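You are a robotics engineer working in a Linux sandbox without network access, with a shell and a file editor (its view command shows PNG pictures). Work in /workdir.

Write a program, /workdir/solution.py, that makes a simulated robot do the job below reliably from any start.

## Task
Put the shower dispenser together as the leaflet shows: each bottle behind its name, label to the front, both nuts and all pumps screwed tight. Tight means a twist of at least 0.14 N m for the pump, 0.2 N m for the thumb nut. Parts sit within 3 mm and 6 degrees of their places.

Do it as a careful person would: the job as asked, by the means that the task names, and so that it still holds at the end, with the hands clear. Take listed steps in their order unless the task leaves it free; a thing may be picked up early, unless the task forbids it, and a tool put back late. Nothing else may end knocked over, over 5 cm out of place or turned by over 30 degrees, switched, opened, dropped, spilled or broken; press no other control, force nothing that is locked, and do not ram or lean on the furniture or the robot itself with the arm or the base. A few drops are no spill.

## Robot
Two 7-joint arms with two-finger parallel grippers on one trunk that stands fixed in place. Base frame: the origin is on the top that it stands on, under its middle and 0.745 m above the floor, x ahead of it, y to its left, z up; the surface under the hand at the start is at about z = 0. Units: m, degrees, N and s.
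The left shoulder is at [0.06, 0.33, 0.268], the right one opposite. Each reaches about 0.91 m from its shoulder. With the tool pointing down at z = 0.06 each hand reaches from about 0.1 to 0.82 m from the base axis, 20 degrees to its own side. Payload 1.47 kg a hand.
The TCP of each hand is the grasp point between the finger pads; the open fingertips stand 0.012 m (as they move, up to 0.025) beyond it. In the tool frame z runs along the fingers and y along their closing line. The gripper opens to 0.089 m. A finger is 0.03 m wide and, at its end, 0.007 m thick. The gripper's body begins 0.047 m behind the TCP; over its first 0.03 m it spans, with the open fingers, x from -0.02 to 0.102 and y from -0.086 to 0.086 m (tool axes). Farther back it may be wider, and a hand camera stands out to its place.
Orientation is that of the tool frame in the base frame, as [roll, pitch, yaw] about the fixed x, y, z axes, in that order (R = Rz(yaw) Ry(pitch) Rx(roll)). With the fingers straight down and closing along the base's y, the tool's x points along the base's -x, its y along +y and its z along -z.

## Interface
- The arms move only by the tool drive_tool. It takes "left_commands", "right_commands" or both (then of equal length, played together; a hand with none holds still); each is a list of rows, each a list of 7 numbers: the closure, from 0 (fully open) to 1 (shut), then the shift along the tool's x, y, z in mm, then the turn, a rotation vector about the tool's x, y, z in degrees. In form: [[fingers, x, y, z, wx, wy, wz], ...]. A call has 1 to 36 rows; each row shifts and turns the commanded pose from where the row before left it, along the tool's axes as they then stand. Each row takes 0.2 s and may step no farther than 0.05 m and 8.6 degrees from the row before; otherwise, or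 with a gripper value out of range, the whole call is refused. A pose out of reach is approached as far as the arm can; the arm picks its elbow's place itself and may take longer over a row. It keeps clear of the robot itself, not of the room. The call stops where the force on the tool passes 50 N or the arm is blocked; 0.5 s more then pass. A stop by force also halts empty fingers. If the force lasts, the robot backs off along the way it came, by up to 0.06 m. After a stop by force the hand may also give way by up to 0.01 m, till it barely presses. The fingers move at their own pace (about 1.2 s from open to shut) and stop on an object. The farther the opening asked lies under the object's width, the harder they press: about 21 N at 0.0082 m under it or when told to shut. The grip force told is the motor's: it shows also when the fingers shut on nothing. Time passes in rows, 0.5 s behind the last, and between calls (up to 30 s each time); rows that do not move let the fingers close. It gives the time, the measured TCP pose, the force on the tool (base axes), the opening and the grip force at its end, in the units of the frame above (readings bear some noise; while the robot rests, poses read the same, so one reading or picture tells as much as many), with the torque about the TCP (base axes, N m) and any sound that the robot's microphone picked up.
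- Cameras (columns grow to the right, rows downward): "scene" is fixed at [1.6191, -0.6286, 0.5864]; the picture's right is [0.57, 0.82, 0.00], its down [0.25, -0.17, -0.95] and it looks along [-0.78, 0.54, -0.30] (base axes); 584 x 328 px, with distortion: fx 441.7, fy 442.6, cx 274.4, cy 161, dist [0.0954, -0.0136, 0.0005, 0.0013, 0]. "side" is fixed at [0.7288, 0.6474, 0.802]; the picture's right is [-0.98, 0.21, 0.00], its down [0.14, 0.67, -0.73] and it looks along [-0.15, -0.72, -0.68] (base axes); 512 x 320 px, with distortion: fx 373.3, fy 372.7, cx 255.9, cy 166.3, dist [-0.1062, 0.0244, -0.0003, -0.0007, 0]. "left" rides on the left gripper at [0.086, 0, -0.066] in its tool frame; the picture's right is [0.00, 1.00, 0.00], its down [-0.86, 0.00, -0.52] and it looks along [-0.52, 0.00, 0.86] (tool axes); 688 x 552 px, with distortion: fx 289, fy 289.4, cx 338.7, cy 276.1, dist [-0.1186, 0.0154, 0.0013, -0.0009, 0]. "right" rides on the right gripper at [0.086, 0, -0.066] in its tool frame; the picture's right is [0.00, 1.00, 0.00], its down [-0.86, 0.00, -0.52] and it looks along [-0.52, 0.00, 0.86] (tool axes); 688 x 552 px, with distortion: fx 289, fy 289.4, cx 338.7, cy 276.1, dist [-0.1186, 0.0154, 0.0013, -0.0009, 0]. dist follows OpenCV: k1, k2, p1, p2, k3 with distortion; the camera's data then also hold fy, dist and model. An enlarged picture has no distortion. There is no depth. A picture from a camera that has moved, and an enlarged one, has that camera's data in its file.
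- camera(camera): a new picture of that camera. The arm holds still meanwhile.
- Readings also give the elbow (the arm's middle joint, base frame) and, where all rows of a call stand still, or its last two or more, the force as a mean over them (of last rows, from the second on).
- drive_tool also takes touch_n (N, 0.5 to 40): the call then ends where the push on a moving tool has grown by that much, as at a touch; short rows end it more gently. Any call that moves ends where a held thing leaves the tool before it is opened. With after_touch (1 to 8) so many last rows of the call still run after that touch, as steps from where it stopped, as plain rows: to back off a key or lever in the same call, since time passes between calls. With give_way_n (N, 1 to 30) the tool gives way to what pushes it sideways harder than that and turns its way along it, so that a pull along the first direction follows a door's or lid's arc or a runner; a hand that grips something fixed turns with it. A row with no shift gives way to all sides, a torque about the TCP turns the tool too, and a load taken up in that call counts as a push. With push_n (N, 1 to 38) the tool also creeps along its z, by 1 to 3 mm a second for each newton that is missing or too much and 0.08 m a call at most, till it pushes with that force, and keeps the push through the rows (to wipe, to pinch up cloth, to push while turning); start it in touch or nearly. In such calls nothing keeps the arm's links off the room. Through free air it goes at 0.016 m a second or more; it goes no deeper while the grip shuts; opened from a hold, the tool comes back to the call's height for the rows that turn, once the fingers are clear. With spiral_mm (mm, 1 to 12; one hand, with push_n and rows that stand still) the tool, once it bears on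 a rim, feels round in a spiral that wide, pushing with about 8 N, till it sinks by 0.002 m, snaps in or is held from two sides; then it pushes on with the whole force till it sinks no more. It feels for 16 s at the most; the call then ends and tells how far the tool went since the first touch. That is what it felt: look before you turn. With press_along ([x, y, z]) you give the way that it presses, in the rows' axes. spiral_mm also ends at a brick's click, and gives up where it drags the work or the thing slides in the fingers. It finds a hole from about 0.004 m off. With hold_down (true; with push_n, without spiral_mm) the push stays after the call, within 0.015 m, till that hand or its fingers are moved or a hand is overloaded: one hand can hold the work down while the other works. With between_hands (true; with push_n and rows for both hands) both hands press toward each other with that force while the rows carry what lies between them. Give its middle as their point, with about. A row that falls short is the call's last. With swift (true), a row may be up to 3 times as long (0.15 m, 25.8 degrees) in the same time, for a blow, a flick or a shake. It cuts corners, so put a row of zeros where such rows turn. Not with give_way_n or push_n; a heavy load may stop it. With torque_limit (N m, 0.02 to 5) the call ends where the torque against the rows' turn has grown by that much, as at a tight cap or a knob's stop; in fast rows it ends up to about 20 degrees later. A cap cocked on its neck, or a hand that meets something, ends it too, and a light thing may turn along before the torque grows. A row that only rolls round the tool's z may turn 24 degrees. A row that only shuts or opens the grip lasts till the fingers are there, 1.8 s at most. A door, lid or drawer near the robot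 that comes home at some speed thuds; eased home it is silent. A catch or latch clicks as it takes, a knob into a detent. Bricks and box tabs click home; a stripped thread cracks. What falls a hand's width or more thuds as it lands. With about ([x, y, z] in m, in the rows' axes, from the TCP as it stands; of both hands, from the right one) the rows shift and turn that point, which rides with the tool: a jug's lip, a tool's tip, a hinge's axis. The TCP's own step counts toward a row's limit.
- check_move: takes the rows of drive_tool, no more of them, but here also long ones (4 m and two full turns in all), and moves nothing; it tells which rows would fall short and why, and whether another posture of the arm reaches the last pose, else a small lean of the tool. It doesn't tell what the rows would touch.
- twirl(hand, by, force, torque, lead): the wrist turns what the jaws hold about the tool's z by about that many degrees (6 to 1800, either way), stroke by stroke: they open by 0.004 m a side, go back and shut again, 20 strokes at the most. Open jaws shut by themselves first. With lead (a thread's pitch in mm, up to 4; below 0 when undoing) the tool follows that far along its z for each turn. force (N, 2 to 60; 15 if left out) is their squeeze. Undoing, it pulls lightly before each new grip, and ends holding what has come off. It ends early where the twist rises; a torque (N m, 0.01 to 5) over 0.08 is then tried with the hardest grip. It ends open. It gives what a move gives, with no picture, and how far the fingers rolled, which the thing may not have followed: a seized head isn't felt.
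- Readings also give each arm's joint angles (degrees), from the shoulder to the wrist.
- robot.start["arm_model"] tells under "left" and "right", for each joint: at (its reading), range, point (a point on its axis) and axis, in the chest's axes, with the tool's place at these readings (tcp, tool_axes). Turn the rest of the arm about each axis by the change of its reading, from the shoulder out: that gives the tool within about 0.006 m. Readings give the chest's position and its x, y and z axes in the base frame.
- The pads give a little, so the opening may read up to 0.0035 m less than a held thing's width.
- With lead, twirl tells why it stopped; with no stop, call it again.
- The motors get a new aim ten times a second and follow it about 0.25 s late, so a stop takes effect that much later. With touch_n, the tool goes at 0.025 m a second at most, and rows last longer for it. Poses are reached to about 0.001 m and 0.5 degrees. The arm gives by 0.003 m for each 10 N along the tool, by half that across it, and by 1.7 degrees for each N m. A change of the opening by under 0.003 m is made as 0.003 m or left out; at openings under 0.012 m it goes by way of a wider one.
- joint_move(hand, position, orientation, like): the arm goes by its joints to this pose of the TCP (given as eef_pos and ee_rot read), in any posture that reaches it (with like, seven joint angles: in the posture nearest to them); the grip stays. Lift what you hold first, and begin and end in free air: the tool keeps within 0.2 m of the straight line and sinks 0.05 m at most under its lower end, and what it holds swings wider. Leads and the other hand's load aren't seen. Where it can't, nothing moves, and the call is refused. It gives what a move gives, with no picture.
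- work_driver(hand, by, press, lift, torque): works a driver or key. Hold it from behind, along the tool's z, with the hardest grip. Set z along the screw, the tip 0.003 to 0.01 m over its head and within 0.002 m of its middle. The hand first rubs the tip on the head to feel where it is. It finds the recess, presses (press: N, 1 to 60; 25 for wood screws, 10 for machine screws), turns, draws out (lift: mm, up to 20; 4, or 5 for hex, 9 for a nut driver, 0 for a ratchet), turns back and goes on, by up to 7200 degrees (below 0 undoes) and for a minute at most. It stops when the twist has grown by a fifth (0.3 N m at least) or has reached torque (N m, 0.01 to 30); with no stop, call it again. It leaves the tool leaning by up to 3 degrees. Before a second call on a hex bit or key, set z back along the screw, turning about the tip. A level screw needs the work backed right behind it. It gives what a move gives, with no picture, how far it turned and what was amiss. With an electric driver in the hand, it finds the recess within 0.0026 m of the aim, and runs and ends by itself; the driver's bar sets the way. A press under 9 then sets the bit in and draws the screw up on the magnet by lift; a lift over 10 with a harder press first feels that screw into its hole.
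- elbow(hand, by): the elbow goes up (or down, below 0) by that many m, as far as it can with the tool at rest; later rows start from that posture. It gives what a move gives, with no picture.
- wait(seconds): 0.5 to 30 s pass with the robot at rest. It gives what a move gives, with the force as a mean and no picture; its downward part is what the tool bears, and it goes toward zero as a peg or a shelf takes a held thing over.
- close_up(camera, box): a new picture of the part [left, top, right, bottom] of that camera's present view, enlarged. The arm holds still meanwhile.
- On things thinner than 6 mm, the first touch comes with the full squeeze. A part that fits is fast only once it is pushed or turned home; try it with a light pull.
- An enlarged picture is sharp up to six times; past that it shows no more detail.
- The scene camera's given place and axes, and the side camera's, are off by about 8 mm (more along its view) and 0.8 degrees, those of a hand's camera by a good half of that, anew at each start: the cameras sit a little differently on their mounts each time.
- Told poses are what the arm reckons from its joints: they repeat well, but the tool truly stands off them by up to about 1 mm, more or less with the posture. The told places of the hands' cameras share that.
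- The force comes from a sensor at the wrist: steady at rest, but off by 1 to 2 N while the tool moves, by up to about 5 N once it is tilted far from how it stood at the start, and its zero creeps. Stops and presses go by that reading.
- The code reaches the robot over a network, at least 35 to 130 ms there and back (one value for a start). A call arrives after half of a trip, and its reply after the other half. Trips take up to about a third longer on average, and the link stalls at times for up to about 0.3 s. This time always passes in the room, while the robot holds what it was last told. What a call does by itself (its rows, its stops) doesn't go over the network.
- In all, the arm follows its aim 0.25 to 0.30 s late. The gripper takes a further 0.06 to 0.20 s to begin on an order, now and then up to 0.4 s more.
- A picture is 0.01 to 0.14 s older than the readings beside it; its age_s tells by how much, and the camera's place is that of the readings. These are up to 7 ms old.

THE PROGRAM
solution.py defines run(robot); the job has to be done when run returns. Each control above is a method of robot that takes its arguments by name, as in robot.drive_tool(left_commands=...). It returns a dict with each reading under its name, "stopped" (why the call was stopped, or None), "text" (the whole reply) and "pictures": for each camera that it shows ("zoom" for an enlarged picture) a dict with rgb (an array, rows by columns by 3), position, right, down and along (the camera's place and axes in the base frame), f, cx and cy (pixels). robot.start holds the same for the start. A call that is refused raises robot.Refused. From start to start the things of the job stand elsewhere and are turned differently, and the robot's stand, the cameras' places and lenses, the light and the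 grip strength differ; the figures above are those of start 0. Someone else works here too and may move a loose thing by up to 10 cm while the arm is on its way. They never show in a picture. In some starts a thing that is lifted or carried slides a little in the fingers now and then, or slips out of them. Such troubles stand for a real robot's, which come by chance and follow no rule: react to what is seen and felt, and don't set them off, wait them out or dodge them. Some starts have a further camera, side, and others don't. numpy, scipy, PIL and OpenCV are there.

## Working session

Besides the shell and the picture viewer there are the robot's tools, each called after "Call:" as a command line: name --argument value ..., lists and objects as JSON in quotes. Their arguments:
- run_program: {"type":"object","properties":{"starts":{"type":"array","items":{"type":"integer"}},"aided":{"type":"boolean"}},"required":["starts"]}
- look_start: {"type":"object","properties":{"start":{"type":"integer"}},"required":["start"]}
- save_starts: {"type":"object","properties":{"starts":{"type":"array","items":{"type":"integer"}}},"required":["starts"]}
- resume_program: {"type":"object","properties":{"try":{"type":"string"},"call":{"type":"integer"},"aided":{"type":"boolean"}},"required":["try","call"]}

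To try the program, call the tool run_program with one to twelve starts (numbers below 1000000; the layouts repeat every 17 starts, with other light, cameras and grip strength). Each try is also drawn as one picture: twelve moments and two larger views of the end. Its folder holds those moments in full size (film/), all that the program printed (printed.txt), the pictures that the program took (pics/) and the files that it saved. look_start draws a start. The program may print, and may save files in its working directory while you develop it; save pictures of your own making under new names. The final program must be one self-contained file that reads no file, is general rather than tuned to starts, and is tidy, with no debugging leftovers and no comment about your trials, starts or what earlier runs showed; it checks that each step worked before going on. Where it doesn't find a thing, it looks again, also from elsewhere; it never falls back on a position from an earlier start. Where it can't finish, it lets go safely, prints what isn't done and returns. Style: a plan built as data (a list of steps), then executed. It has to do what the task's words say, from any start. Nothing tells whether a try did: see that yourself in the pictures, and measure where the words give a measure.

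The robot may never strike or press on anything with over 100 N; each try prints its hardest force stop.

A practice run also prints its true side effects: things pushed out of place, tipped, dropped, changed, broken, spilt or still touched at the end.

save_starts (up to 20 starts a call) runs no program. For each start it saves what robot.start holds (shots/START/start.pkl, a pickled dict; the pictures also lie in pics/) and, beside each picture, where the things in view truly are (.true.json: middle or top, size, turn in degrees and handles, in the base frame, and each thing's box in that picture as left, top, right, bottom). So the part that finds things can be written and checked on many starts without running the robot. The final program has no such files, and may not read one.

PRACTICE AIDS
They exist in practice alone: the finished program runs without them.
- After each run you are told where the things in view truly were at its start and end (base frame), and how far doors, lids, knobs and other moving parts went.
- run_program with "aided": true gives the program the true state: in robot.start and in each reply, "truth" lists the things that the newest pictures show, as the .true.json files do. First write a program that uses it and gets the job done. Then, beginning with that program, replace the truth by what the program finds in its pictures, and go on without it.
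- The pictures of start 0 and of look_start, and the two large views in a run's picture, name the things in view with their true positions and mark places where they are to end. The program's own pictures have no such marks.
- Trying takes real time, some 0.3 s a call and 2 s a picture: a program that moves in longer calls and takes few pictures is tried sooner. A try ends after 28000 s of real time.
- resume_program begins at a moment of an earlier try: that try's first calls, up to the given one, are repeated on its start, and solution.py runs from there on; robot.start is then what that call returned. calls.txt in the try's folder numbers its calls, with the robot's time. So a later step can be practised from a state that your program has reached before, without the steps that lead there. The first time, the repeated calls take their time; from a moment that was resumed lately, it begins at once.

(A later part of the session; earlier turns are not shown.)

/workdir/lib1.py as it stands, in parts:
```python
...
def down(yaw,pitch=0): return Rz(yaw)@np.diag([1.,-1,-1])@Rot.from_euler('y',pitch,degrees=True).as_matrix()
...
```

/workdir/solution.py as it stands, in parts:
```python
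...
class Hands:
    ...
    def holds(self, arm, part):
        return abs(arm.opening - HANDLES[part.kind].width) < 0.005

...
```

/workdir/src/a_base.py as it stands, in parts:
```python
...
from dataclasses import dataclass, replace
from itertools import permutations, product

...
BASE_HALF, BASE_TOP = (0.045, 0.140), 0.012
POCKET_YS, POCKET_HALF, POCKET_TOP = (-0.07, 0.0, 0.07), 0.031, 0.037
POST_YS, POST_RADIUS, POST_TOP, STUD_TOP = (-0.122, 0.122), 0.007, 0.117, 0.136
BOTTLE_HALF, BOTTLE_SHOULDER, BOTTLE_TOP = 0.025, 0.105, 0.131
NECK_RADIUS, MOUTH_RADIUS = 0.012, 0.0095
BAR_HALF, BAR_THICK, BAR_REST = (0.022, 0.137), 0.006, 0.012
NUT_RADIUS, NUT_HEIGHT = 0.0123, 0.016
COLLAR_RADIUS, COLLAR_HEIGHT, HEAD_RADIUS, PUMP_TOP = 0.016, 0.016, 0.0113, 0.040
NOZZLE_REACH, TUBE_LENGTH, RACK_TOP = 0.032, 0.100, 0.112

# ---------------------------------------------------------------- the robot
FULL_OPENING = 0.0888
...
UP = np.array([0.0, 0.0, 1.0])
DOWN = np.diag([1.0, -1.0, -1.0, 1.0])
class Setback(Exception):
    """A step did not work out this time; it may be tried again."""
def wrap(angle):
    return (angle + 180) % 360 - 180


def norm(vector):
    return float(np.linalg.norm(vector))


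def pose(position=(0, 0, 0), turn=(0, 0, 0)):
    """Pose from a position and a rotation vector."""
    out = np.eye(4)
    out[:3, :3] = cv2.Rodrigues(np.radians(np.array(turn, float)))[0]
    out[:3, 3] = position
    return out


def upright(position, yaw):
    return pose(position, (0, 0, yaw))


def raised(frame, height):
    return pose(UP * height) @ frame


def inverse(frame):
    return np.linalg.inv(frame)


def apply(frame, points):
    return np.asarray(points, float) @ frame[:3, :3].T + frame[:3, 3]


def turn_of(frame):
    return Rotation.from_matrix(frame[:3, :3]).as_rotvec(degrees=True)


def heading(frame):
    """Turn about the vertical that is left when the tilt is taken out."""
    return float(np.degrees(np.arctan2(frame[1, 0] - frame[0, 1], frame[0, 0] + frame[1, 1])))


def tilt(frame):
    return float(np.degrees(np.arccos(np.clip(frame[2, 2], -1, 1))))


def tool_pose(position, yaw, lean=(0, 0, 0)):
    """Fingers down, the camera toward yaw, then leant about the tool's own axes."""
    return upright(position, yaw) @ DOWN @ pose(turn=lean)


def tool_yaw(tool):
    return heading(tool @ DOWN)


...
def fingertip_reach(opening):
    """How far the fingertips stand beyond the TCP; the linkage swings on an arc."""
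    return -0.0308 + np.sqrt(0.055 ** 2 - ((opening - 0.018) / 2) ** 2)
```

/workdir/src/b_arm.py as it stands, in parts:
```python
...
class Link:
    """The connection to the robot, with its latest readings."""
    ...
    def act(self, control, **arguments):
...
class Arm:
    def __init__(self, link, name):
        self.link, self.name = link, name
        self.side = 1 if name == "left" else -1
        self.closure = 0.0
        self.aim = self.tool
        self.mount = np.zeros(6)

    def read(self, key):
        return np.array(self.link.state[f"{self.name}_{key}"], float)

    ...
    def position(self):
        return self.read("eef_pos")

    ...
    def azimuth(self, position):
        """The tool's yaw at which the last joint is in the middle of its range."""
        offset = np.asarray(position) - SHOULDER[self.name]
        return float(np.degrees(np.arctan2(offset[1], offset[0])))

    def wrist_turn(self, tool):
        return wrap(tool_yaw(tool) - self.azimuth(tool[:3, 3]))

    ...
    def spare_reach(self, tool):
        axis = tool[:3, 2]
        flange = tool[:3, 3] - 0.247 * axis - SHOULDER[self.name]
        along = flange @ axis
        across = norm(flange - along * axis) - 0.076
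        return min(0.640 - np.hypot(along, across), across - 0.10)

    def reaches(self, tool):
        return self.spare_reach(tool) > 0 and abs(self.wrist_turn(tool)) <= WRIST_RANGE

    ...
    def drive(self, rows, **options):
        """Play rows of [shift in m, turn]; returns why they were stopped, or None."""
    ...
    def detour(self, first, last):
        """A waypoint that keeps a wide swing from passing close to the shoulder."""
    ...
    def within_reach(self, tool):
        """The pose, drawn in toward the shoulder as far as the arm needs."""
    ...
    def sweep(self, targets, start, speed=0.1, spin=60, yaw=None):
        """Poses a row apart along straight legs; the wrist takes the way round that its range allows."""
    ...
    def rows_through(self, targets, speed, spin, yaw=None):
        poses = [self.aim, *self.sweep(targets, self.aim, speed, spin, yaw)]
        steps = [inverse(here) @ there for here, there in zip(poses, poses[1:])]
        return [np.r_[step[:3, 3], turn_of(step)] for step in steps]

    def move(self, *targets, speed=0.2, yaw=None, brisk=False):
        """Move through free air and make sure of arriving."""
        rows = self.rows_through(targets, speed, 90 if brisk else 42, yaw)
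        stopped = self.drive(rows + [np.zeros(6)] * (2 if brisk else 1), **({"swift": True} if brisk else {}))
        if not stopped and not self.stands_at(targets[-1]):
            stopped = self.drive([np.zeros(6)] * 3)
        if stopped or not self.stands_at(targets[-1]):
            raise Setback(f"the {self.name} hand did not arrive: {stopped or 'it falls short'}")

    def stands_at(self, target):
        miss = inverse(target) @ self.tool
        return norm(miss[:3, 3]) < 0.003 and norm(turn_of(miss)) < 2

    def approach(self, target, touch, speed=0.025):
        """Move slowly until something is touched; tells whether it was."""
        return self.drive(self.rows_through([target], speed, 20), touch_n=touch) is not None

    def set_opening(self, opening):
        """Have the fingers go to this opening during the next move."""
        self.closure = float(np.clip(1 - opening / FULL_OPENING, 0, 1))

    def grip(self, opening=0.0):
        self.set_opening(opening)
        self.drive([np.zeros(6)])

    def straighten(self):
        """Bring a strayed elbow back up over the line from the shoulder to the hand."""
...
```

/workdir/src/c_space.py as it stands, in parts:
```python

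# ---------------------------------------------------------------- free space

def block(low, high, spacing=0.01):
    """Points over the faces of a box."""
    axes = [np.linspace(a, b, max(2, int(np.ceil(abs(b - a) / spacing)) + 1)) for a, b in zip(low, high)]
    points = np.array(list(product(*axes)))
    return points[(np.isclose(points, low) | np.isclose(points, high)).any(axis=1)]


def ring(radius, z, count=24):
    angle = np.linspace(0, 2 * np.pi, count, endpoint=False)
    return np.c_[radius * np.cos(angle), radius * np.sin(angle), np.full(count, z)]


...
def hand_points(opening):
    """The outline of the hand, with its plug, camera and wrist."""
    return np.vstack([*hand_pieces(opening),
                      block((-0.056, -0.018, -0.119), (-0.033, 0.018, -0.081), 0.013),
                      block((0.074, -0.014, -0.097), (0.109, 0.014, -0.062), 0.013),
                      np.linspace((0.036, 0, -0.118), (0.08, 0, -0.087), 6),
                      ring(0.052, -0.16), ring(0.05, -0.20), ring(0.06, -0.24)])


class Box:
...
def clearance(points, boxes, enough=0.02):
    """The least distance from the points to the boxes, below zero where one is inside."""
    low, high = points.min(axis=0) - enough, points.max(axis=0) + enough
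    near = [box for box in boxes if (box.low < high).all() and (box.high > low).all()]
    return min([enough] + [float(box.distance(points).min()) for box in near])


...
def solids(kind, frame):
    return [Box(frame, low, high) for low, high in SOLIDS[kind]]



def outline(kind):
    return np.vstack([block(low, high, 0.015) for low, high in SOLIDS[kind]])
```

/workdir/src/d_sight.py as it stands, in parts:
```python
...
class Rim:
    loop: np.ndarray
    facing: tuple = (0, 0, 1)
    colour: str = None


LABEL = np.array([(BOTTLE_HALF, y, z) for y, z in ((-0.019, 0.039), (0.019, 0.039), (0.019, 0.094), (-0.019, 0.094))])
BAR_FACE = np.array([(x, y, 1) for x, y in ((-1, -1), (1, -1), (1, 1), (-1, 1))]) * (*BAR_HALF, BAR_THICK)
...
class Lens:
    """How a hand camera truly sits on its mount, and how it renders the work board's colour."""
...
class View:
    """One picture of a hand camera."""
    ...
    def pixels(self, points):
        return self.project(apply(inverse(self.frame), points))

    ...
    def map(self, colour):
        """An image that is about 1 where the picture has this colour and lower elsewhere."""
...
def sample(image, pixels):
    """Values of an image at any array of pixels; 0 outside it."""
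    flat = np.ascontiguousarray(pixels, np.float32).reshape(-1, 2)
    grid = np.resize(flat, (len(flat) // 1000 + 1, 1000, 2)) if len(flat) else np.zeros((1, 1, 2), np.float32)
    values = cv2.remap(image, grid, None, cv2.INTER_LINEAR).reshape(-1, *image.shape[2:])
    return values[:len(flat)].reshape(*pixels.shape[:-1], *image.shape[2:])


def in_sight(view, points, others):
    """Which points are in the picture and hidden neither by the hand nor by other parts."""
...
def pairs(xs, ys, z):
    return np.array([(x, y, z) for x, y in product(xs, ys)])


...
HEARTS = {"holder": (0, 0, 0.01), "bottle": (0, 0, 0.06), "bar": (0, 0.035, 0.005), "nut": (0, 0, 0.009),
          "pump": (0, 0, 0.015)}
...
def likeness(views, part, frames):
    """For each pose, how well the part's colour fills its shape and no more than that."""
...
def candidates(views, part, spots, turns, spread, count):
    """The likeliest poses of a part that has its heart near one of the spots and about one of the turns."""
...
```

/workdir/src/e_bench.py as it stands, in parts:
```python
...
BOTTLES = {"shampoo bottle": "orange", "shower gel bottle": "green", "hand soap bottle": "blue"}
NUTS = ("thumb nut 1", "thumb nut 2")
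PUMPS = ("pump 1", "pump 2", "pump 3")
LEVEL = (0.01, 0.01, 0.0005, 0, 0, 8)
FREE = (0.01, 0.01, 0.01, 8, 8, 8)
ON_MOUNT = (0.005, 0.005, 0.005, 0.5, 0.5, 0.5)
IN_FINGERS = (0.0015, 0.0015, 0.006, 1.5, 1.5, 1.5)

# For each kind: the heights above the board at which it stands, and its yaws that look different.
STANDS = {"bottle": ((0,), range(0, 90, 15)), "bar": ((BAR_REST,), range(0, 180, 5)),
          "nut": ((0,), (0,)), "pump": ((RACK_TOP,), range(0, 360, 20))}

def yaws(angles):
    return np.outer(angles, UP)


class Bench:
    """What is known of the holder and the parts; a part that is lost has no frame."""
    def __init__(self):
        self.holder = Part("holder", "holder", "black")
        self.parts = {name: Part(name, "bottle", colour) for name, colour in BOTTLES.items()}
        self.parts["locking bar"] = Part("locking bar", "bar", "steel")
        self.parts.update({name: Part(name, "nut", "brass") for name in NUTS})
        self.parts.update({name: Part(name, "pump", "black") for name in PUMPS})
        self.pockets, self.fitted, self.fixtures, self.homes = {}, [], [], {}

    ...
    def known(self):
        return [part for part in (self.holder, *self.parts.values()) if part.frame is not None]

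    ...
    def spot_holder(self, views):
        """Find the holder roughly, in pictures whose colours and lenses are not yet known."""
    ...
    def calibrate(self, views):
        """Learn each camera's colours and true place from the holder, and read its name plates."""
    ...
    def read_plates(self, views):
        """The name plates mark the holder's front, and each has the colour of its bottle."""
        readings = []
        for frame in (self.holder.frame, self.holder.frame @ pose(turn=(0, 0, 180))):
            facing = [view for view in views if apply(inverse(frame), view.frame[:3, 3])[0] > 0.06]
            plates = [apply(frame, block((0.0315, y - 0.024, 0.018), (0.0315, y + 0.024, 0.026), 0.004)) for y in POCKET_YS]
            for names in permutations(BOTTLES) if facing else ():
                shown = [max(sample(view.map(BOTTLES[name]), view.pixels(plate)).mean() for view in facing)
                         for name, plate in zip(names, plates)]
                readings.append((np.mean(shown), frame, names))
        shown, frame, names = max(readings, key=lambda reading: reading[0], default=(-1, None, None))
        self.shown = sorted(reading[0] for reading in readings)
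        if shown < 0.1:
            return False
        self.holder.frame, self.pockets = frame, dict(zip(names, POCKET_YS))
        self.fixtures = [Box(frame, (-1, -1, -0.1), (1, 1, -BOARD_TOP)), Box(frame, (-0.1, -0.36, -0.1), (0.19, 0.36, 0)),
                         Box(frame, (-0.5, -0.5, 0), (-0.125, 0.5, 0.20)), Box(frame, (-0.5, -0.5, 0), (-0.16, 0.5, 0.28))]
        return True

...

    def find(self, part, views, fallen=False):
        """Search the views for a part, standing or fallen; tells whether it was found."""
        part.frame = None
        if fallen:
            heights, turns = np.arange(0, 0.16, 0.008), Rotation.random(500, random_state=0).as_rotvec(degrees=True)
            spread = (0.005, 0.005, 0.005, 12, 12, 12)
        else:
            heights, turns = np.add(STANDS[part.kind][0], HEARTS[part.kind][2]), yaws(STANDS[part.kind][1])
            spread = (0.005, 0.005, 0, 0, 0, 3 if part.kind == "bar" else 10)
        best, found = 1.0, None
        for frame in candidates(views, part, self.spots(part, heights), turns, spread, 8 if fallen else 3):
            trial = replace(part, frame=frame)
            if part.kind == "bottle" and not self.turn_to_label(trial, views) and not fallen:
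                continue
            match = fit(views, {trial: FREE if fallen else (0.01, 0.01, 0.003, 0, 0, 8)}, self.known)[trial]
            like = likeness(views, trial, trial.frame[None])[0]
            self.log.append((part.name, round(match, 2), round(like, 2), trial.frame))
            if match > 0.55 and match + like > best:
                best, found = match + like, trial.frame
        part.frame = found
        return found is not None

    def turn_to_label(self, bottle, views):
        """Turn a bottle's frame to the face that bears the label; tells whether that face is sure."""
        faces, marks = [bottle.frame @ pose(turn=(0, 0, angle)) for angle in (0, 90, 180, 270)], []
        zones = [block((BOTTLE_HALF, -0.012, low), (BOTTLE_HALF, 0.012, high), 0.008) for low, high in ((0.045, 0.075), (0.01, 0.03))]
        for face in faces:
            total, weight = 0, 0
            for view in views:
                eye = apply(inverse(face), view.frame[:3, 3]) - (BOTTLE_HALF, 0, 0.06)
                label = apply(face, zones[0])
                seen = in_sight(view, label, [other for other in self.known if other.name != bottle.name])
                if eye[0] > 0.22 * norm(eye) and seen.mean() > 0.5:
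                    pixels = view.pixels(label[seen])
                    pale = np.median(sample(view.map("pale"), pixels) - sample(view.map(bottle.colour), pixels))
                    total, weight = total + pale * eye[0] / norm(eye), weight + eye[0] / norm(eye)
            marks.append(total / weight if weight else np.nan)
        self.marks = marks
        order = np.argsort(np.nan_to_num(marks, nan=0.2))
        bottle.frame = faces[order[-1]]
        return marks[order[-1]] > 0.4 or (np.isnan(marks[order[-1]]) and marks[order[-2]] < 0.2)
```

```bash
cd /workdir; cp -r src src_v1; python3 - <<'E'
s=open('/workdir/src/b_arm.py').read()
s=s.replace("        self.mount = np.zeros(6)\n","        self.lens = Lens()\n")
old=s[s.index("    def move(self"):s.index("    def stands_at")]
new='''    def move(self, *targets, speed=0.2, yaw=None, brisk=False):
        """Move through free air and make sure of arriving."""
        rows = self.rows_through(targets, speed, 90 if brisk else 42, yaw)
        stopped = self.drive(rows + [np.zeros(6)] * (2 if brisk else 1), **({"swift": True} if brisk else {}))
        if not stopped and not self.stands_at(targets[-1]):
            stopped = self.drive([np.zeros(6)] * 2)
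        if not stopped and not self.stands_at(targets[-1]):
            stopped = self.drive(self.rows_through(targets[-1:], 0.05, 20, yaw) + [np.zeros(6)] * 2)
        if stopped or not self.stands_at(targets[-1]):
            raise Setback(f"the {self.name} hand did not arrive ({stopped or 'out of reach'})")

'''
s=s.replace(old,new)
s=s.replace('''    def set_opening(''','''    def look(self):
        return View(self.link.act("camera", camera=self.name)["pictures"][self.name], self)

    def set_opening(''')
open('/workdir/src/b_arm.py','w').write(s)

s=open('/workdir/src/c_space.py').read()
s=s.replace("ring(0.06, -0.24)])","ring(0.06, -0.24), ring(0.07, -0.30)])").replace("\n\n\n\ndef outline","\n\n\ndef outline")
s=s.replace('''# ---------------------------------------------------------------- free space''','''
# ---------------------------------------------------------------- free space''')
open('/workdir/src/c_space.py','w').write(s)

s=open('/workdir/src/d_sight.py').read()
s=s.replace('''    colour: str
    frame: np.ndarray = None
''','''    colour: str
    frame: np.ndarray = None
    last_seen: np.ndarray = None
''')
open('/workdir/src/d_sight.py','w').write(s)

s=open('/workdir/src/e_bench.py').read()
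s=s.replace("        self.shown = sorted(reading[0] for reading in readings)\n","")
s=s.replace("self.pockets, self.fitted, self.fixtures, self.homes = {}, [], [], {}","self.pockets, self.fitted, self.fixtures = {}, set(), []")
s=s[:s.index("    def find(self")]+'''    def find(self, part, views, hints=(), fallen=False):
        """Search the views for a part, standing or fallen; tells whether it was found."""
        part.frame = None
        if fallen:
            heights, turns = np.arange(0, 0.16, 0.008), Rotation.random(500, random_state=0).as_rotvec(degrees=True)
            spread = (0.005, 0.005, 0.005, 12, 12, 12)
        else:
            heights, turns = STANDS[part.kind][0] + HEARTS[part.kind][2], yaws(STANDS[part.kind][1])
            spread = (0.005, 0.005, 0, 0, 0, 3 if part.kind == "bar" else 10)
        best, found = 1.05, None
        for frame in [*hints, *candidates(views, part, self.spots(part, heights), turns, spread, 8 if fallen else 3)]:
            trial = replace(part, frame=frame)
            if part.kind == "bottle":
                self.turn_to_label(trial, views)
            match = fit(views, {trial: FREE if fallen else STANDING}, self.known)[trial]
            match += likeness(views, trial, trial.frame[None])[0] if match > 0.55 else 0
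            if match > best:
                best, found = match, trial.frame
        part.frame = found
        return found is not None

    def turn_to_label(self, bottle, views):
        """Turn a bottle's frame to the face that bears the label; tells whether that face is sure."""
        faces, marks = [bottle.frame @ pose(turn=(0, 0, angle)) for angle in (0, 90, 180, 270)], []
        others = [other for other in self.known if other.name != bottle.name]
        for face in faces:
            label = apply(face, block((BOTTLE_HALF, -0.012, 0.045), (BOTTLE_HALF, 0.012, 0.075), 0.008))
            total, weight = 0, 0
            for view in views:
                way, seen = view.frame[:3, 3] - label.mean(axis=0), in_sight(view, label, others)
                slant = way @ face[:3, 0] / norm(way)
                if slant > 0.22 and seen.mean() > 0.5:
                    pale, own = (sample(view.map(colour), view.pixels(label[seen])) for colour in ("pale", bottle.colour))
                    total, weight = total + np.median(pale - own) * slant ** 2, weight + slant ** 2
            marks.append(total / weight if weight else np.nan)
        second, first = np.argsort(np.nan_to_num(marks, nan=0.3))[-2:]
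        bottle.frame = faces[first]
        return marks[first] > 0.5 or (np.isnan(marks[first]) and marks[second] < 0.1)

    def settle(self, views):
        """Fit the lenses and everything found to all the views at once, and note where the rack is."""
        lenses = dict.fromkeys((view.lens for view in views), ON_MOUNT)
        spreads = {part: LEVEL if part.kind != "pump" else STANDING for part in self.known}
        fit(views, {**spreads, **lenses}, self.known, reaches=(3, 2, 2))
        for names, axis in ((NUTS, 1), (PUMPS, 0)):
            frames = sorted((self.parts[name].frame for name in names),
                            key=lambda frame: (inverse(self.holder.frame) @ frame)[axis, 3])
            for name, frame in zip(names, frames):
                self.parts[name].frame = frame
        first, _, last = (self.parts[name].frame[:3, 3] for name in PUMPS)
        middle, line = (first + last) / 2 - UP * RACK_TOP, last - first
        self.fixtures += solids("rack", upright(middle, np.degrees(np.arctan2(line[1], line[0])) + 90))

    def lose(self, part, where=None):
        part.last_seen, part.frame = part.frame if where is None else where, None
        self.fitted.discard(part)

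    def recheck(self, part, view, spread=LEVEL):
        """Fit a part afresh to a close view; gives the share of its edges that match."""
        trial = replace(part, frame=part.frame)
        match = fit([view], {trial: spread}, [other for other in self.known if other is not part])[trial]
        part.frame = trial.frame if match > 0.35 else part.frame
        return match

    def move_holder(self, frame):
        for part in self.fitted:
            part.frame = frame @ inverse(self.holder.frame) @ part.frame
        self.holder.frame = frame

    def follow_holder(self, views, spread=(0.002, 0.002, 0.0003, 0, 0, 0.4)):
        """Take up a small shift of the holder, as these views see it; tells whether it was seen."""
        trial = replace(self.holder)
        seen = fit(views, {trial: spread}, self.known[1:], reaches=(5, 3, 2))[trial] > 0.6
        if seen:
            self.move_holder(trial.frame)
        return seen

    def in_fingers(self, part, view, tool):
        """Fit a held part, which may have slid along the fingers."""
        trials = [replace(part, frame=pose(tool[:3, 2] * slide) @ part.frame) for slide in (0, 0.003, -0.003, 0.006, 0.009, 0.012)]
        matches = [fit([view], {trial: IN_FINGERS}, reaches=(8, 6, 4, 3, 2))[trial] for trial in trials]
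        best = int(np.argmax(np.array(matches) - 0.01 * np.arange(len(trials))))
        if matches[best] > 0.45:
            part.frame = trials[best].frame

    def bottle_under(self, pump):
        pocket = POCKET_YS[PUMPS.index(pump.name)]
        return next(self.parts[name] for name, y in self.pockets.items() if y == pocket)

    def follow_neck(self, pump, view):
        """A bottle has some play in its pocket, so see where the neck for this pump is."""
        bottle = self.bottle_under(pump)
        neck = replace(bottle, kind="neck")
        others = [other for other in self.known if other is not bottle]
        if fit([view], {neck: (0.002, 0.002, 0.0005, 0, 0, 0)}, others, reaches=(6, 4, 3, 2))[neck] > 0.5:
            bottle.frame = neck.frame

    def goal(self, part):
        """Where a part belongs; for a nut or a pump, where it rests on the start of its thread."""
        holder = self.holder.frame
        if part.kind == "bottle":
            return holder @ pose((0, self.pockets[part.name], BASE_TOP))
        if part.kind == "bar":
            return holder @ pose((0, 0, POST_TOP))
        thread = THREADS[part.kind]
        if part.kind == "nut":
            return holder @ pose((0, POST_YS[NUTS.index(part.name)], POST_TOP + BAR_THICK + thread.depth))
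        seat = apply(self.bottle_under(part).frame, (0, 0, COLLAR_SEAT + thread.depth))
        return upright(seat, heading(holder) + wrap(thread.travel))

    def free_spots(self, part):
        """Bare places on the board where a fallen part can be stood up, the nearest first."""
        spots = apply(self.holder.frame, pairs(np.arange(-0.05, 0.16, 0.04), np.arange(-0.32, 0.22, 0.04), 0))
        boxes, room = self.obstacles(without=part), block((-0.04, -0.04, 0.008), (0.04, 0.04, 0.1))
        spots = [spot for spot in spots if clearance(room + spot, boxes) > 0.005]
        return [pose(spot) for spot in sorted(spots, key=lambda spot: norm(spot - part.frame[:3, 3]))]
'''
s=s.replace("FREE = (","STANDING = (0.01, 0.01, 0.003, 0, 0, 8)\nFREE = (")
s=s.replace('''STANDS = {"bottle": ((0,), range(0, 90, 15)), "bar": ((BAR_REST,), range(0, 180, 5)),
          "nut": ((0,), (0,)), "pump": ((RACK_TOP,), range(0, 360, 20))}''','''STANDS = {"bottle": (0, range(0, 90, 15)), "bar": (BAR_REST, range(0, 180, 5)),
          "nut": (0, (0,)), "pump": (RACK_TOP, range(0, 360, 20))}''').replace("the heights above the board at which it stands","the height above the board at which it stands")
open('/workdir/src/e_bench.py','w').write(s)

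s=open('/workdir/src/a_base.py').read()
s=s.replace('''NOZZLE_REACH, TUBE_LENGTH, RACK_TOP = 0.032, 0.100, 0.112
''','''NOZZLE_REACH, TUBE_LENGTH, RACK_TOP, COLLAR_SEAT = 0.032, 0.100, 0.112, 0.1192


@dataclass(frozen=True)
class Thread:
    pitch: float
    travel: float
    twist: float

    @property
    def depth(self):
        return self.pitch * self.travel / 360


THREADS = {"nut": Thread(0.001, 2160, 0.3), "pump": Thread(0.003, 714, 0.22)}
''')
open('/workdir/src/a_base.py','w').write(s)
E
cat > src/f_hands.py <<'E'


# ---------------------------------------------------------------- picking up and setting down

@dataclass(frozen=True)
class Handle:
    """How a kind of part is gripped, and the heights over its seat that matter when it is set down."""
    width: float
    opening: float
    lowest: float
    yaws: tuple
    lined_up: float
    first_touch: float
    slack: float
    spiral_mm: float


ALL_ROUND = tuple(range(-180, 180, 15))
HANDLES = {
    "bottle": Handle(2 * NECK_RADIUS, 0.050, BOTTLE_SHOULDER + 0.0015, ALL_ROUND, 0.050, 0.032, 0.006, 3),
    "bar": Handle(2 * BAR_HALF[0], 0.062, -0.004, (-90, 90), 0.045, 0.032, 0.008, 2),
    "nut": Handle(2 * NUT_RADIUS, 0.042, 0.003, ALL_ROUND, 0.030, 0.013, 0.0035, 3),
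    "pump": Handle(2 * COLLAR_RADIUS, 0.048, 0.0035, (0, 180), TUBE_LENGTH + 0.025, 0.012, 0.003, 4),
}
PARKING = {"left": np.array([0.28, 0.30, 0.42]), "right": np.array([0.30, -0.42, 0.40])}
LOOKING_HEIGHT = 0.32


def hold_of(kind, yaw, lean=0.0):
    """The tool's pose in the frame of the part that it holds."""
    handle, angle = HANDLES[kind], np.radians(lean)
    height = handle.lowest + 0.008 * np.cos(angle) + 0.015 * abs(np.sin(angle))
    return tool_pose((0, 0, height), yaw, (0, lean, 0)) @ pose((0, 0, 0.008 - fingertip_reach(handle.width)))


def backed(tool, distance):
    return tool @ pose((0, 0, -distance))


def fallen(part):
    return part.kind != "bar" and tilt(part.frame) > 25


@dataclass
class Grasp:
    part: Part
    arm: Arm
    hold: np.ndarray
    goal: np.ndarray
    origin: np.ndarray = None

    @property
    def place(self):
        return self.goal @ self.hold

    @property
    def firm(self):
        return abs(self.arm.opening - HANDLES[self.part.kind].width) < 0.005


class Hands:
    """The two arms; one works while the other is parked."""

    def __init__(self, link, bench):
        self.bench = bench
        self.arms = [Arm(link, "right"), Arm(link, "left")]
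        self.grasp = None

    def use(self, arm):
        for other in self.arms:
            if other is not arm:
                self.park(other)

    def park(self, arm):
        spot = PARKING[arm.name]
        if norm(arm.position - spot) > 0.02:
            self.travel(arm, tool_pose(spot, arm.azimuth(spot)))

    def nearest(self, spot):
        """The arm that reaches this spot at ease, by preference the one already at work."""
        return max(self.arms, key=lambda arm: min(arm.spare_reach(tool_pose(spot, 0)), 0.05)
                   + 0.2 * min(arm.side * spot[1], -0.05) - 0.01 * norm(arm.position - spot))

    def obstacles(self, arm, without=None, parked=False):
        boxes = self.bench.obstacles(without)
        for other in self.arms:
            if other is not arm:
                tool = tool_pose(PARKING[other.name], other.azimuth(PARKING[other.name])) if parked else other.tool
                boxes.append(Box(tool, (-0.07, -0.1, -0.5), (0.12, 0.1, 0.03)))
        return boxes

    def travel(self, arm, target):
        """Rise just enough to clear everything, cross over and come down."""
        points, load = hand_points(max(arm.opening, FULL_OPENING * (1 - arm.closure))), self.grasp
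        if load:
            points = np.vstack([points, apply(inverse(load.hold), outline(load.part.kind))])
        boxes = self.obstacles(arm, load and load.part)
        start, best = arm.aim, (-np.inf, [])
        for height in np.arange(min(start[2, 3], target[2, 3], 0.36), 0.40, 0.015):
            first, last = (arm.within_reach(raised(tool, max(0, height - tool[2, 3]))) for tool in (start, target))
            legs = [first, *arm.detour(first, last), last]
            room = min(clearance(apply(tool, points), boxes, 0.015) for tool in arm.sweep(legs[1:], first) or [last])
            if room > best[0] + 0.001:
                best = (room, legs)
            if room > 0.014:
                break
        if best[0] < 0:
            raise Setback(f"the {arm.name} hand finds no free way")
        if load:
            arm.move(*best[1], target, speed=0.15)
            return
        arm.move(*best[1], brisk=True, speed=0.3)
        arm.straighten()
        if not arm.stands_at(target):
            arm.move(target)

    def look_around(self, centre, arm=None, back=0.07):
        """Views of a spot from four sides, from above everything."""
        spot = np.r_[centre[:2], LOOKING_HEIGHT]
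        arm, views = arm or self.nearest(spot), []
        self.use(arm)
        arm.set_opening(FULL_OPENING)
        for turn in np.array([-135, -45, 45, 135]) * (-1 if arm.wrist_turn(arm.aim) > 0 else 1):
            stand = apply(upright(spot, arm.azimuth(spot) + turn), (back, 0, 0))
            tool = arm.within_reach(tool_pose(stand, arm.azimuth(stand) + turn))
            if arm.reaches(tool) and clearance(apply(tool, hand_points(FULL_OPENING)), self.obstacles(arm)) > 0.012:
                self.travel(arm, tool)
                views.append(arm.look())
        return views

    def options(self, part, goals):
        """Each arm, hold and goal that is in reach, with how awkward it is."""
        lying = fallen(part)
        turns = {"nut": (0,), "bar": (0, 180)}.get(part.kind, (0,)) if not lying else range(0, 360, 45)
        leans = (35, -35, 45, -45, 55, -55) if lying else (0, 10, -10, 20, -20, 30, -30)
        for yaw, lean, arm in product(ALL_ROUND if lying else HANDLES[part.kind].yaws, leans, self.arms):
            hold = hold_of(part.kind, yaw, lean)
            pick = part.frame @ hold
            if tilt(pick @ DOWN) > 58 or not (arm.reaches(pick) and arm.reaches(raised(pick, 0.15))):
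                continue
            for (rank, goal), turn in product(enumerate(goals), turns):
                if part.kind == "nut":
                    goal = upright(goal[:3, 3], arm.azimuth(goal[:3, 3]) - yaw)
                grasp = Grasp(part, arm, hold, goal @ pose(turn=(0, 0, turn)))
                ends = [grasp.place, raised(grasp.place, 0.13)]
                if all(map(arm.reaches, ends)):
                    cost = abs(lean) / 7 if not lying else ((tilt(pick @ DOWN) - 45) ** 2 + (abs(lean) - 45) ** 2) / 100
                    cost += max(0, 0.02 - min(map(arm.spare_reach, [pick, raised(pick, 0.15), *ends]))) * 60
                    cost += sum((arm.wrist_turn(tool) / 170) ** 2 for tool in (pick, grasp.place))
                    cost += abs(wrap(tool_yaw(grasp.place) - tool_yaw(pick))) / 180 + 0.1 * rank
                    cost += 4 * max(0, -arm.side * pick[1, 3])
                    yield cost + ((yaw / 50) ** 2 if part.kind == "bottle" and not lying else 0), grasp

    def choose(self, part, goals):
        """The least awkward grasp that leaves the hand room, both where the part is and where it goes."""
        opening = HANDLES[part.kind].opening
        points = hand_points(opening)
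        points = points[points[:, 2] < fingertip_reach(opening) - 0.012]
        boxes = {arm: self.obstacles(arm, part, parked=True) for arm in self.arms}
        best = (np.inf, None)
        for cost, grasp in sorted(self.options(part, goals), key=lambda option: option[0]):
            if cost >= best[0]:
                break
            pick = part.frame @ grasp.hold
            path = [backed(pick, distance) for distance in (0, 0.02, 0.05, 0.08, 0.12)]
            path += [raised(pick, height) for height in (0.03, 0.06, 0.1)]
            path += [grasp.place, raised(grasp.place, 0.03), backed(grasp.place, 0.06)]
            room = 0.012
            for tool in path:
                room = clearance(apply(tool, points), boxes[grasp.arm], room) if room > 0.002 else room
            if room > 0.002 and cost + (0.012 - room) * 400 < best[0]:
                best = (cost + (0.012 - room) * 400, grasp)
        if best[1] is None:
            raise Setback(f"no hand can get at the {part.name}")
        return best[1]

    def take(self, part, goals, just_found):
        """Pick the part up from where it is seen to be just before."""
        grasp, expected = self.choose(part, goals), part.frame
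        arm, handle = grasp.arm, HANDLES[part.kind]
        self.use(arm)
        arm.set_opening(handle.opening)
        self.travel(arm, backed(part.frame @ grasp.hold, 0.075))
        match = self.bench.recheck(part, arm.look(), LEVEL if tilt(part.frame) < 2 else (0.0015,) * 3 + (2,) * 3)
        if norm(part.frame[:3, 3] - expected[:3, 3]) > 0.008 or match < (0.35 if just_found else 0.62):
            self.bench.lose(part)
            raise Setback(f"the {part.name} is not where it was seen")
        pick = part.frame @ grasp.hold
        arm.move(backed(pick, 0.035))
        if arm.approach(pick, touch=5) and norm(arm.position - pick[:3, 3]) > 0.005:
            self.bench.lose(part)
            raise Setback(f"the fingers met something on the way to the {part.name}")
        arm.grip()
        if not grasp.firm:
            self.bench.lose(part)
            raise Setback(f"the fingers did not close on the {part.name}")
        across = apply(inverse(arm.tool), apply(part.frame, (0, 0, handle.lowest + 0.008)))[1]
        grasp.origin, grasp.hold = part.frame, inverse(part.frame) @ arm.tool @ pose((0, across, 0))
        self.grasp = grasp
        self.bench.fitted.discard(part)
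        return grasp

    def keep_hold(self):
        """Make sure that the load is still in the fingers, and note where it is."""
        grasp = self.grasp
        grasp.part.frame = grasp.arm.tool @ inverse(grasp.hold)
        if not grasp.firm:
            raise Setback(f"the {grasp.part.name} slipped out of the fingers")

    def carry(self):
        """Lift the load clear and bring it over its goal."""
        grasp = self.grasp
        arm, kind = grasp.arm, grasp.part.kind
        standing_pump = kind == "pump" and not fallen(grasp.part)
        arm.move(raised(arm.aim, TUBE_LENGTH + 0.015 if standing_pump else 0.03), speed=0.08)
        self.keep_hold()
        self.travel(arm, raised(grasp.place, HANDLES[kind].lined_up))

    def look_at_load(self):
        """See how the load now sits in the fingers; returns the view."""
        grasp = self.grasp
        self.keep_hold()
        view = grasp.arm.look()
        self.bench.in_fingers(grasp.part, view, grasp.arm.tool)
        grasp.hold = inverse(grasp.part.frame) @ grasp.arm.tool
        return view

    def thread_tube(self):
        """Feel a pump's tube into the opening under it, then let the collar down toward its seat."""
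        grasp, arm = self.grasp, self.grasp.arm
        for aside in ((0, 0), (0.006, 0), (-0.006, 0), (0, 0.006), (0, -0.006), (0.012, 0), (-0.012, 0)):
            place = pose(upright((0, 0, 0), tool_yaw(grasp.place))[:3, :2] @ aside) @ grasp.place
            arm.move(raised(place, TUBE_LENGTH + 0.014), speed=0.08)
            touched = arm.approach(raised(place, TUBE_LENGTH - 0.008), touch=2)
            self.keep_hold()
            if not touched:
                return arm.move(raised(grasp.place, 0.04), speed=0.06)
            arm.move(raised(arm.aim, 0.008))
        raise Setback(f"the tube of {grasp.part.name} does not go in")

    def lower(self, feel=True):
        """Set the load down by touch; tells whether it reached its goal."""
        grasp, arm = self.grasp, self.grasp.arm
        handle = HANDLES[grasp.part.kind]
        arm.move(raised(grasp.place, handle.first_touch), speed=0.08)
        arm.approach(raised(grasp.place, -0.004), touch=3, speed=0.015)
        self.keep_hold()
        if feel and arm.position[2] - grasp.place[2, 3] > handle.slack:
            downward = arm.aim[:3, :3].T @ -UP
            arm.drive([np.zeros(6)] * 3, push_n=4, spiral_mm=handle.spiral_mm, press_along=downward.tolist())
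            self.keep_hold()
        return arm.position[2] - grasp.place[2, 3] < handle.slack

    def release(self):
        grasp, arm = self.grasp, self.grasp.arm
        grasp.part.frame, self.grasp = grasp.goal, None
        arm.grip(HANDLES[grasp.part.kind].width + 0.012)
        arm.move(backed(arm.aim, 0.06))

    def set_aside(self, goal):
        """Bring the load to a plain standing place and leave it there."""
        grasp = self.grasp
        grasp.goal = goal
        self.carry()
        self.look_at_load()
        if grasp.part.kind == "pump":
            self.thread_tube()
        self.lower(feel=False)
        self.release()
        self.bench.lose(grasp.part)

    def let_go(self):
        """After a setback: put a load back, open the fingers and draw back."""
        grasp = self.grasp
        if grasp and grasp.firm:
            try:
                self.set_aside(grasp.origin if tilt(grasp.origin) < 25 else grasp.goal)
            except Setback:
                if self.grasp and grasp.firm:
                    grasp.arm.approach(raised(grasp.arm.aim, -grasp.arm.position[2]), touch=3)
        if self.grasp:
            self.bench.lose(grasp.part, grasp.arm.tool @ inverse(grasp.hold))
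            self.grasp = None
        for arm in self.arms:
            if arm.closure > 0.9:
                arm.grip(arm.opening + 0.014)
            if arm.position[2] < 0.25:
                arm.drive(arm.rows_through([arm.within_reach(backed(arm.aim, 0.06))], 0.08, 30))
E
cat > src/g_job.py <<'E'


# ---------------------------------------------------------------- the job

class Job:
    def __init__(self, robot):
        self.link = Link(robot)
        self.bench = Bench()
        self.hands = Hands(self.link, self.bench)
        self.first_views = [View(robot.start["pictures"][arm.name], arm) for arm in self.hands.arms
                            if arm.name in robot.start["pictures"]]
        self.overviews = cycle([(0.45, 0.0), (0.45, -0.25), (0.45, 0.25)])
        self.views, self.turned = [], {}

    def find_holder(self):
        """Find the holder, and let both cameras learn their true places from it."""
        views, self.first_views = self.first_views or self.hands.look_around(next(self.overviews)), None
        if not self.bench.spot_holder(views):
            raise Setback("the holder is not in sight")
        self.views = []
        for arm in self.hands.arms:
            self.views += self.hands.look_around(self.bench.holder.frame[:3, 3] + (0, 0.05 * arm.side, 0), arm, back=0.02)
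        if not self.bench.calibrate(self.views):
            raise Setback("the holder and its name plates are not seen clearly")

    def find_parts(self):
        bench = self.bench
        for names, side in ((PUMPS, 1), (BOTTLES, -1)):
            group = [bench.parts[name] for name in names]
            spots = [part.frame[:3, 3] for part in group if bench.find(part, self.views)]
            views = self.hands.look_around(np.mean(spots or [apply(bench.holder.frame, (0, 0.25 * side, 0))], axis=0))
            self.views += views
            for part in group:
                part.frame = None
            for part in group:
                bench.find(part, views)
        for part in bench.parts.values():
            if part.frame is None and not bench.find(part, self.views) or (
                    part.kind == "bottle" and not bench.turn_to_label(part, self.views)):
                self.search(part)
        bench.settle(self.views)

    def search(self, part):
        """Look for a part round where it was last, then over the whole board."""
        bench = self.bench
        if part.frame is not None:
            bench.lose(part)
        hints = [] if part.last_seen is None else [upright(part.last_seen[:3, 3], heading(part.last_seen)), bench.goal(part)]
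        centres = [hint[:3, 3] for hint in hints[:1]] + [apply(bench.holder.frame, (0.05, y, 0)) for y in (0, -0.25, 0.25)]
        views = []
        for centre in centres:
            views = self.hands.look_around(centre)
            if not bench.locate(part, views, hints):
                continue
            middle = apply(part.frame, HEARTS[part.kind])
            if norm((middle - centre)[:2]) > 0.06:
                views = self.hands.look_around(middle)
                if not bench.locate(part, views, [part.frame]):
                    continue
            if part.kind != "bottle" or fallen(part) or bench.turn_to_label(part, views):
                return
            if bench.turn_to_label(part, views + self.hands.look_around(middle, back=0.13)):
                return
        part.frame = None
        raise Setback(f"the {part.name} is not to be found")

    def in_place(self, part):
        miss = inverse(self.bench.goal(part)) @ part.frame
        turn = {"nut": 0, "bar": wrap(2 * heading(miss)) / 2}.get(part.kind, heading(miss))
        return norm(miss[:2, 3]) < 0.004 and abs(miss[2, 3]) < 0.003 and tilt(miss) < 5 and abs(turn) < 8

    def fit_part(self, name):
        """Bring a part to its place: a bottle into its pocket, the bar, a nut or a pump onto its thread."""
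        bench, hands, part = self.bench, self.hands, self.bench.parts[name]
        searched = part.frame is None
        if searched:
            self.search(part)
        if fallen(part):
            goals = [bench.goal(part)] if part.kind == "pump" else bench.free_spots(part)[:12]
            hands.set_aside(hands.take(part, goals, searched).goal)
            return self.fit_part(name)
        if self.in_place(part):
            return bench.fitted.add(part)
        grasp = hands.take(part, [bench.goal(part)], searched)
        turn = pose(turn=(0, 0, heading(inverse(bench.goal(part)) @ grasp.goal)))
        hands.carry()
        for _ in range(3):
            bench.follow_holder([hands.look_at_load()])
            grasp.goal = bench.goal(part) @ turn
            if part.kind == "pump":
                if grasp.arm.position[2] - grasp.place[2, 3] > TUBE_LENGTH:
                    hands.thread_tube()
                bench.follow_neck(part, hands.look_at_load())
                grasp.goal = bench.goal(part)
            if hands.lower():
                break
            grasp.arm.move(raised(grasp.arm.aim, 0.025), speed=0.08)
        else:
            raise Setback(f"the {name} does not go down on its seat")
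        hands.release()
        self.confirm(part, grasp.arm)

    def confirm(self, part, arm):
        view = arm.look()
        self.bench.follow_holder([view])
        match = self.bench.recheck(part, view, (0.003, 0.003, 0.001, 0, 0, 3))
        if match < 0.5 or not self.in_place(part):
            self.bench.lose(part)
            raise Setback(f"the {part.name} is not seen in its place")
        self.bench.fitted.add(part)

    def screw(self, name):
        """Turn a fitted nut or pump down, stroke by stroke, and tighten it."""
        bench, part = self.bench, self.bench.parts[name]
        thread, handle = THREADS[part.kind], HANDLES[part.kind]
        arm = self.hands.nearest(part.frame[:3, 3])
        self.hands.use(arm)
        middle, loose = arm.azimuth(part.frame[:3, 3]), handle.width + 0.012
        arm.set_opening(loose)
        turned, hovering = self.turned.get(name, 0.0), True
        while turned < thread.travel + 400:
            yaw = middle + 135
            if part.kind == "pump":
                yaw = min(yaw, heading(part.frame) + 15 + 180 * np.floor((yaw + 15 - heading(part.frame)) / 180))
            tool = upright(part.frame[:3, 3], 0) @ hold_of(part.kind, yaw)
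            if hovering:
                self.hands.travel(arm, raised(tool, 0.055))
                bench.recheck(part, arm.look(), (0.002, 0.002, 0.0003, 0, 0, 3 if part.kind == "pump" else 0))
                tool = upright(part.frame[:3, 3], 0) @ hold_of(part.kind, yaw)
                arm.move(raised(tool, 0.042))
            elif part.kind == "pump":
                arm.move(raised(arm.aim, 0.042), raised(tool, 0.042), brisk=True)
            else:
                arm.move(tool, yaw=yaw, brisk=True)
            if (hovering or part.kind == "pump") and arm.approach(tool, touch=5):
                raise Setback(f"the fingers met something beside {name}")
            hovering, idle = False, arm.read("moment")[2]
            arm.grip()
            if abs(arm.opening - handle.width) > 0.005:
                raise Setback(f"the fingers did not close on {name}")
            stroke, rows = yaw - (middle - 135), []
            while stroke > 1:
                ahead = thread.travel - turned - sum(row[5] for row in rows)
                step = min(stroke, 20 if ahead > 60 else 4)
                rows.append(np.array([0, 0, step / 360 * thread.pitch, 0, 0, step]))
                stroke -= step
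            stopped = arm.drive(rows, torque_limit=0.12)
            stroke = yaw - arm.yaw
            sunk = min(stroke, max(0, thread.travel - turned)) / 360 * thread.pitch
            part.frame = part.frame @ pose((0, 0, -sunk), (0, 0, -stroke))
            turned = self.turned[name] = turned + stroke
            if stopped:
                break
            arm.grip(loose)
        else:
            raise Setback(f"{name} does not take the thread")
        self.tighten(arm, thread, idle)
        arm.grip(loose)
        arm.move(raised(arm.aim, 0.06))

    def tighten(self, arm, thread, idle):
        for _ in range(12):
            arm.drive([np.array([0, 0, 0, 0, 0, 2.0])] + [np.zeros(6)] * 2)
            if arm.read("moment")[2] - idle > thread.twist - 0.02:
                return
        arm.run("twirl", hand=arm.name, by=20, force=45, torque=thread.twist, lead=1)

    def inspect(self):
        """Look the finished work over from all sides."""
        bench = self.bench
        views = self.hands.look_around(bench.holder.frame[:3, 3], back=0.04)
        bench.follow_holder(views)
        self.matches = fit(views, dict.fromkeys(bench.parts.values(), (0.003, 0.003, 0.003, 0, 0, 3)), bench.known)

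    def clear_hands(self):
        for arm in self.hands.arms:
            self.hands.park(arm)


PLAN = [("find the holder", Job.find_holder), ("find the parts", Job.find_parts)]
PLAN += [(f"stand the {name} behind its name", Job.fit_part, name) for name in BOTTLES]
PLAN += [("lay the locking bar over the necks", Job.fit_part, "locking bar")]
PLAN += [step for name in NUTS + PUMPS
         for step in ((f"set {name} on its thread", Job.fit_part, name), (f"screw {name} tight", Job.screw, name))]
PLAN += [("look the work over", Job.inspect), ("clear the hands", Job.clear_hands)]
ATTEMPTS = 6


def run(robot):
    job = Job(robot)
    for number, (title, action, *arguments) in enumerate(PLAN):
        for _ in range(ATTEMPTS):
            try:
                action(job, *arguments)
                break
            except Setback as setback:
                print(f"{title}: {setback}")
                job.hands.let_go()
        else:
            print("Not done:", "; ".join(step[0] for step in PLAN[number:]))
            return
    print("The dispenser is put together.")
E
python3 - <<'E'
s=open('/workdir/src/a_base.py').read().replace("import permutations, product","import cycle, permutations, product"); open('/workdir/src/a_base.py','w').write(s)
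s=open('/workdir/src/e_bench.py').read()
s=s.replace('''    def turn_to_label(''','''    def locate(self, part, views, hints):
        """Search for a part that may have fallen."""
        return self.find(part, views, hints) or self.find(part, views, hints, fallen=True)

    def turn_to_label(''')
open('/workdir/src/e_bench.py','w').write(s)
E
cat > dev_log.py <<'E'


# ==== dev only
import json as _json, traceback as _tb, time as _time, sys as _sys, pickle as _pk
_count = [0]; _truth = [None]; _job = [None]
_act = Link.act
def _callers():
    f = _sys._getframe(2); out = []
    while f:
        if f.f_code.co_name not in ("look", "_logged", "run", "act", "wrapped"): out.append(f.f_code.co_name)
        if len(out) == 2: break
        f = f.f_back
    return "<".join(out)
def _logged(self, control, **arguments):
    _count[0] += 1
    log = open("log.txt", "a")
    try:
        r = _act(self, control, **arguments)
    except Setback as s:
        print(_count[0], control, "REFUSED", s, file=log); raise
    h = arguments.get("hand") or arguments.get("camera") or ("left" if "left_commands" in arguments else "right")
    if r.get("pictures"):
        tag = _callers(); _truth[0] = r.get("truth")
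        b = _job[0].bench
        with open("truth.jsonl", "a") as f:
            f.write(_json.dumps({"call": _count[0], "tag": tag, "cams": list(r["pictures"]), "cam": h, "truth": r.get("truth"),
                "state": {k: v for k, v in self.state.items() if k.startswith(h)},
                "lens": {a.name: [a.lens.frame, a.lens.board] for a in _job[0].hands.arms},
                "parts": {p.name: p.frame for p in b.known}, "pockets": b.pockets}, default=lambda o: np.asarray(o).tolist()) + "\n")
        print(_count[0], control, h, tag, file=log)
    elif h + "_eef_pos" in r:
        ex = [x for x in r["text"].split("\n") if not x.startswith(("t:", "left_", "right_", "chest", "left joints", "right joints"))]
        rows = arguments.get(h + "_commands", [])
        opts = {k: (np.round(np.array(v, float), 2).tolist()) for k, v in arguments.items() if not k.endswith("_commands") and k not in ("hand", "position", "orientation", "like")}
        print(_count[0], "%.0f" % r.get("t", 0), h[0], control[:5], len(rows), opts or "", r[h + "_eef_pos"], r[h + "_ee_rot"], "F", r[h + "_contact_force"], "M", r[h + "_moment"],
              "op", r[h + "_opening"], r[h + "_finger_force"], "j", [round(x) for x in r[h + "_joint angles"]][::2], " | ".join(ex), file=log)
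        if "leant" in r["text"] or "thud" in r["text"] or "crack" in r["text"]: print("NOTE", " | ".join(ex)[:150])
    return r
Link.act = _logged
_print = print
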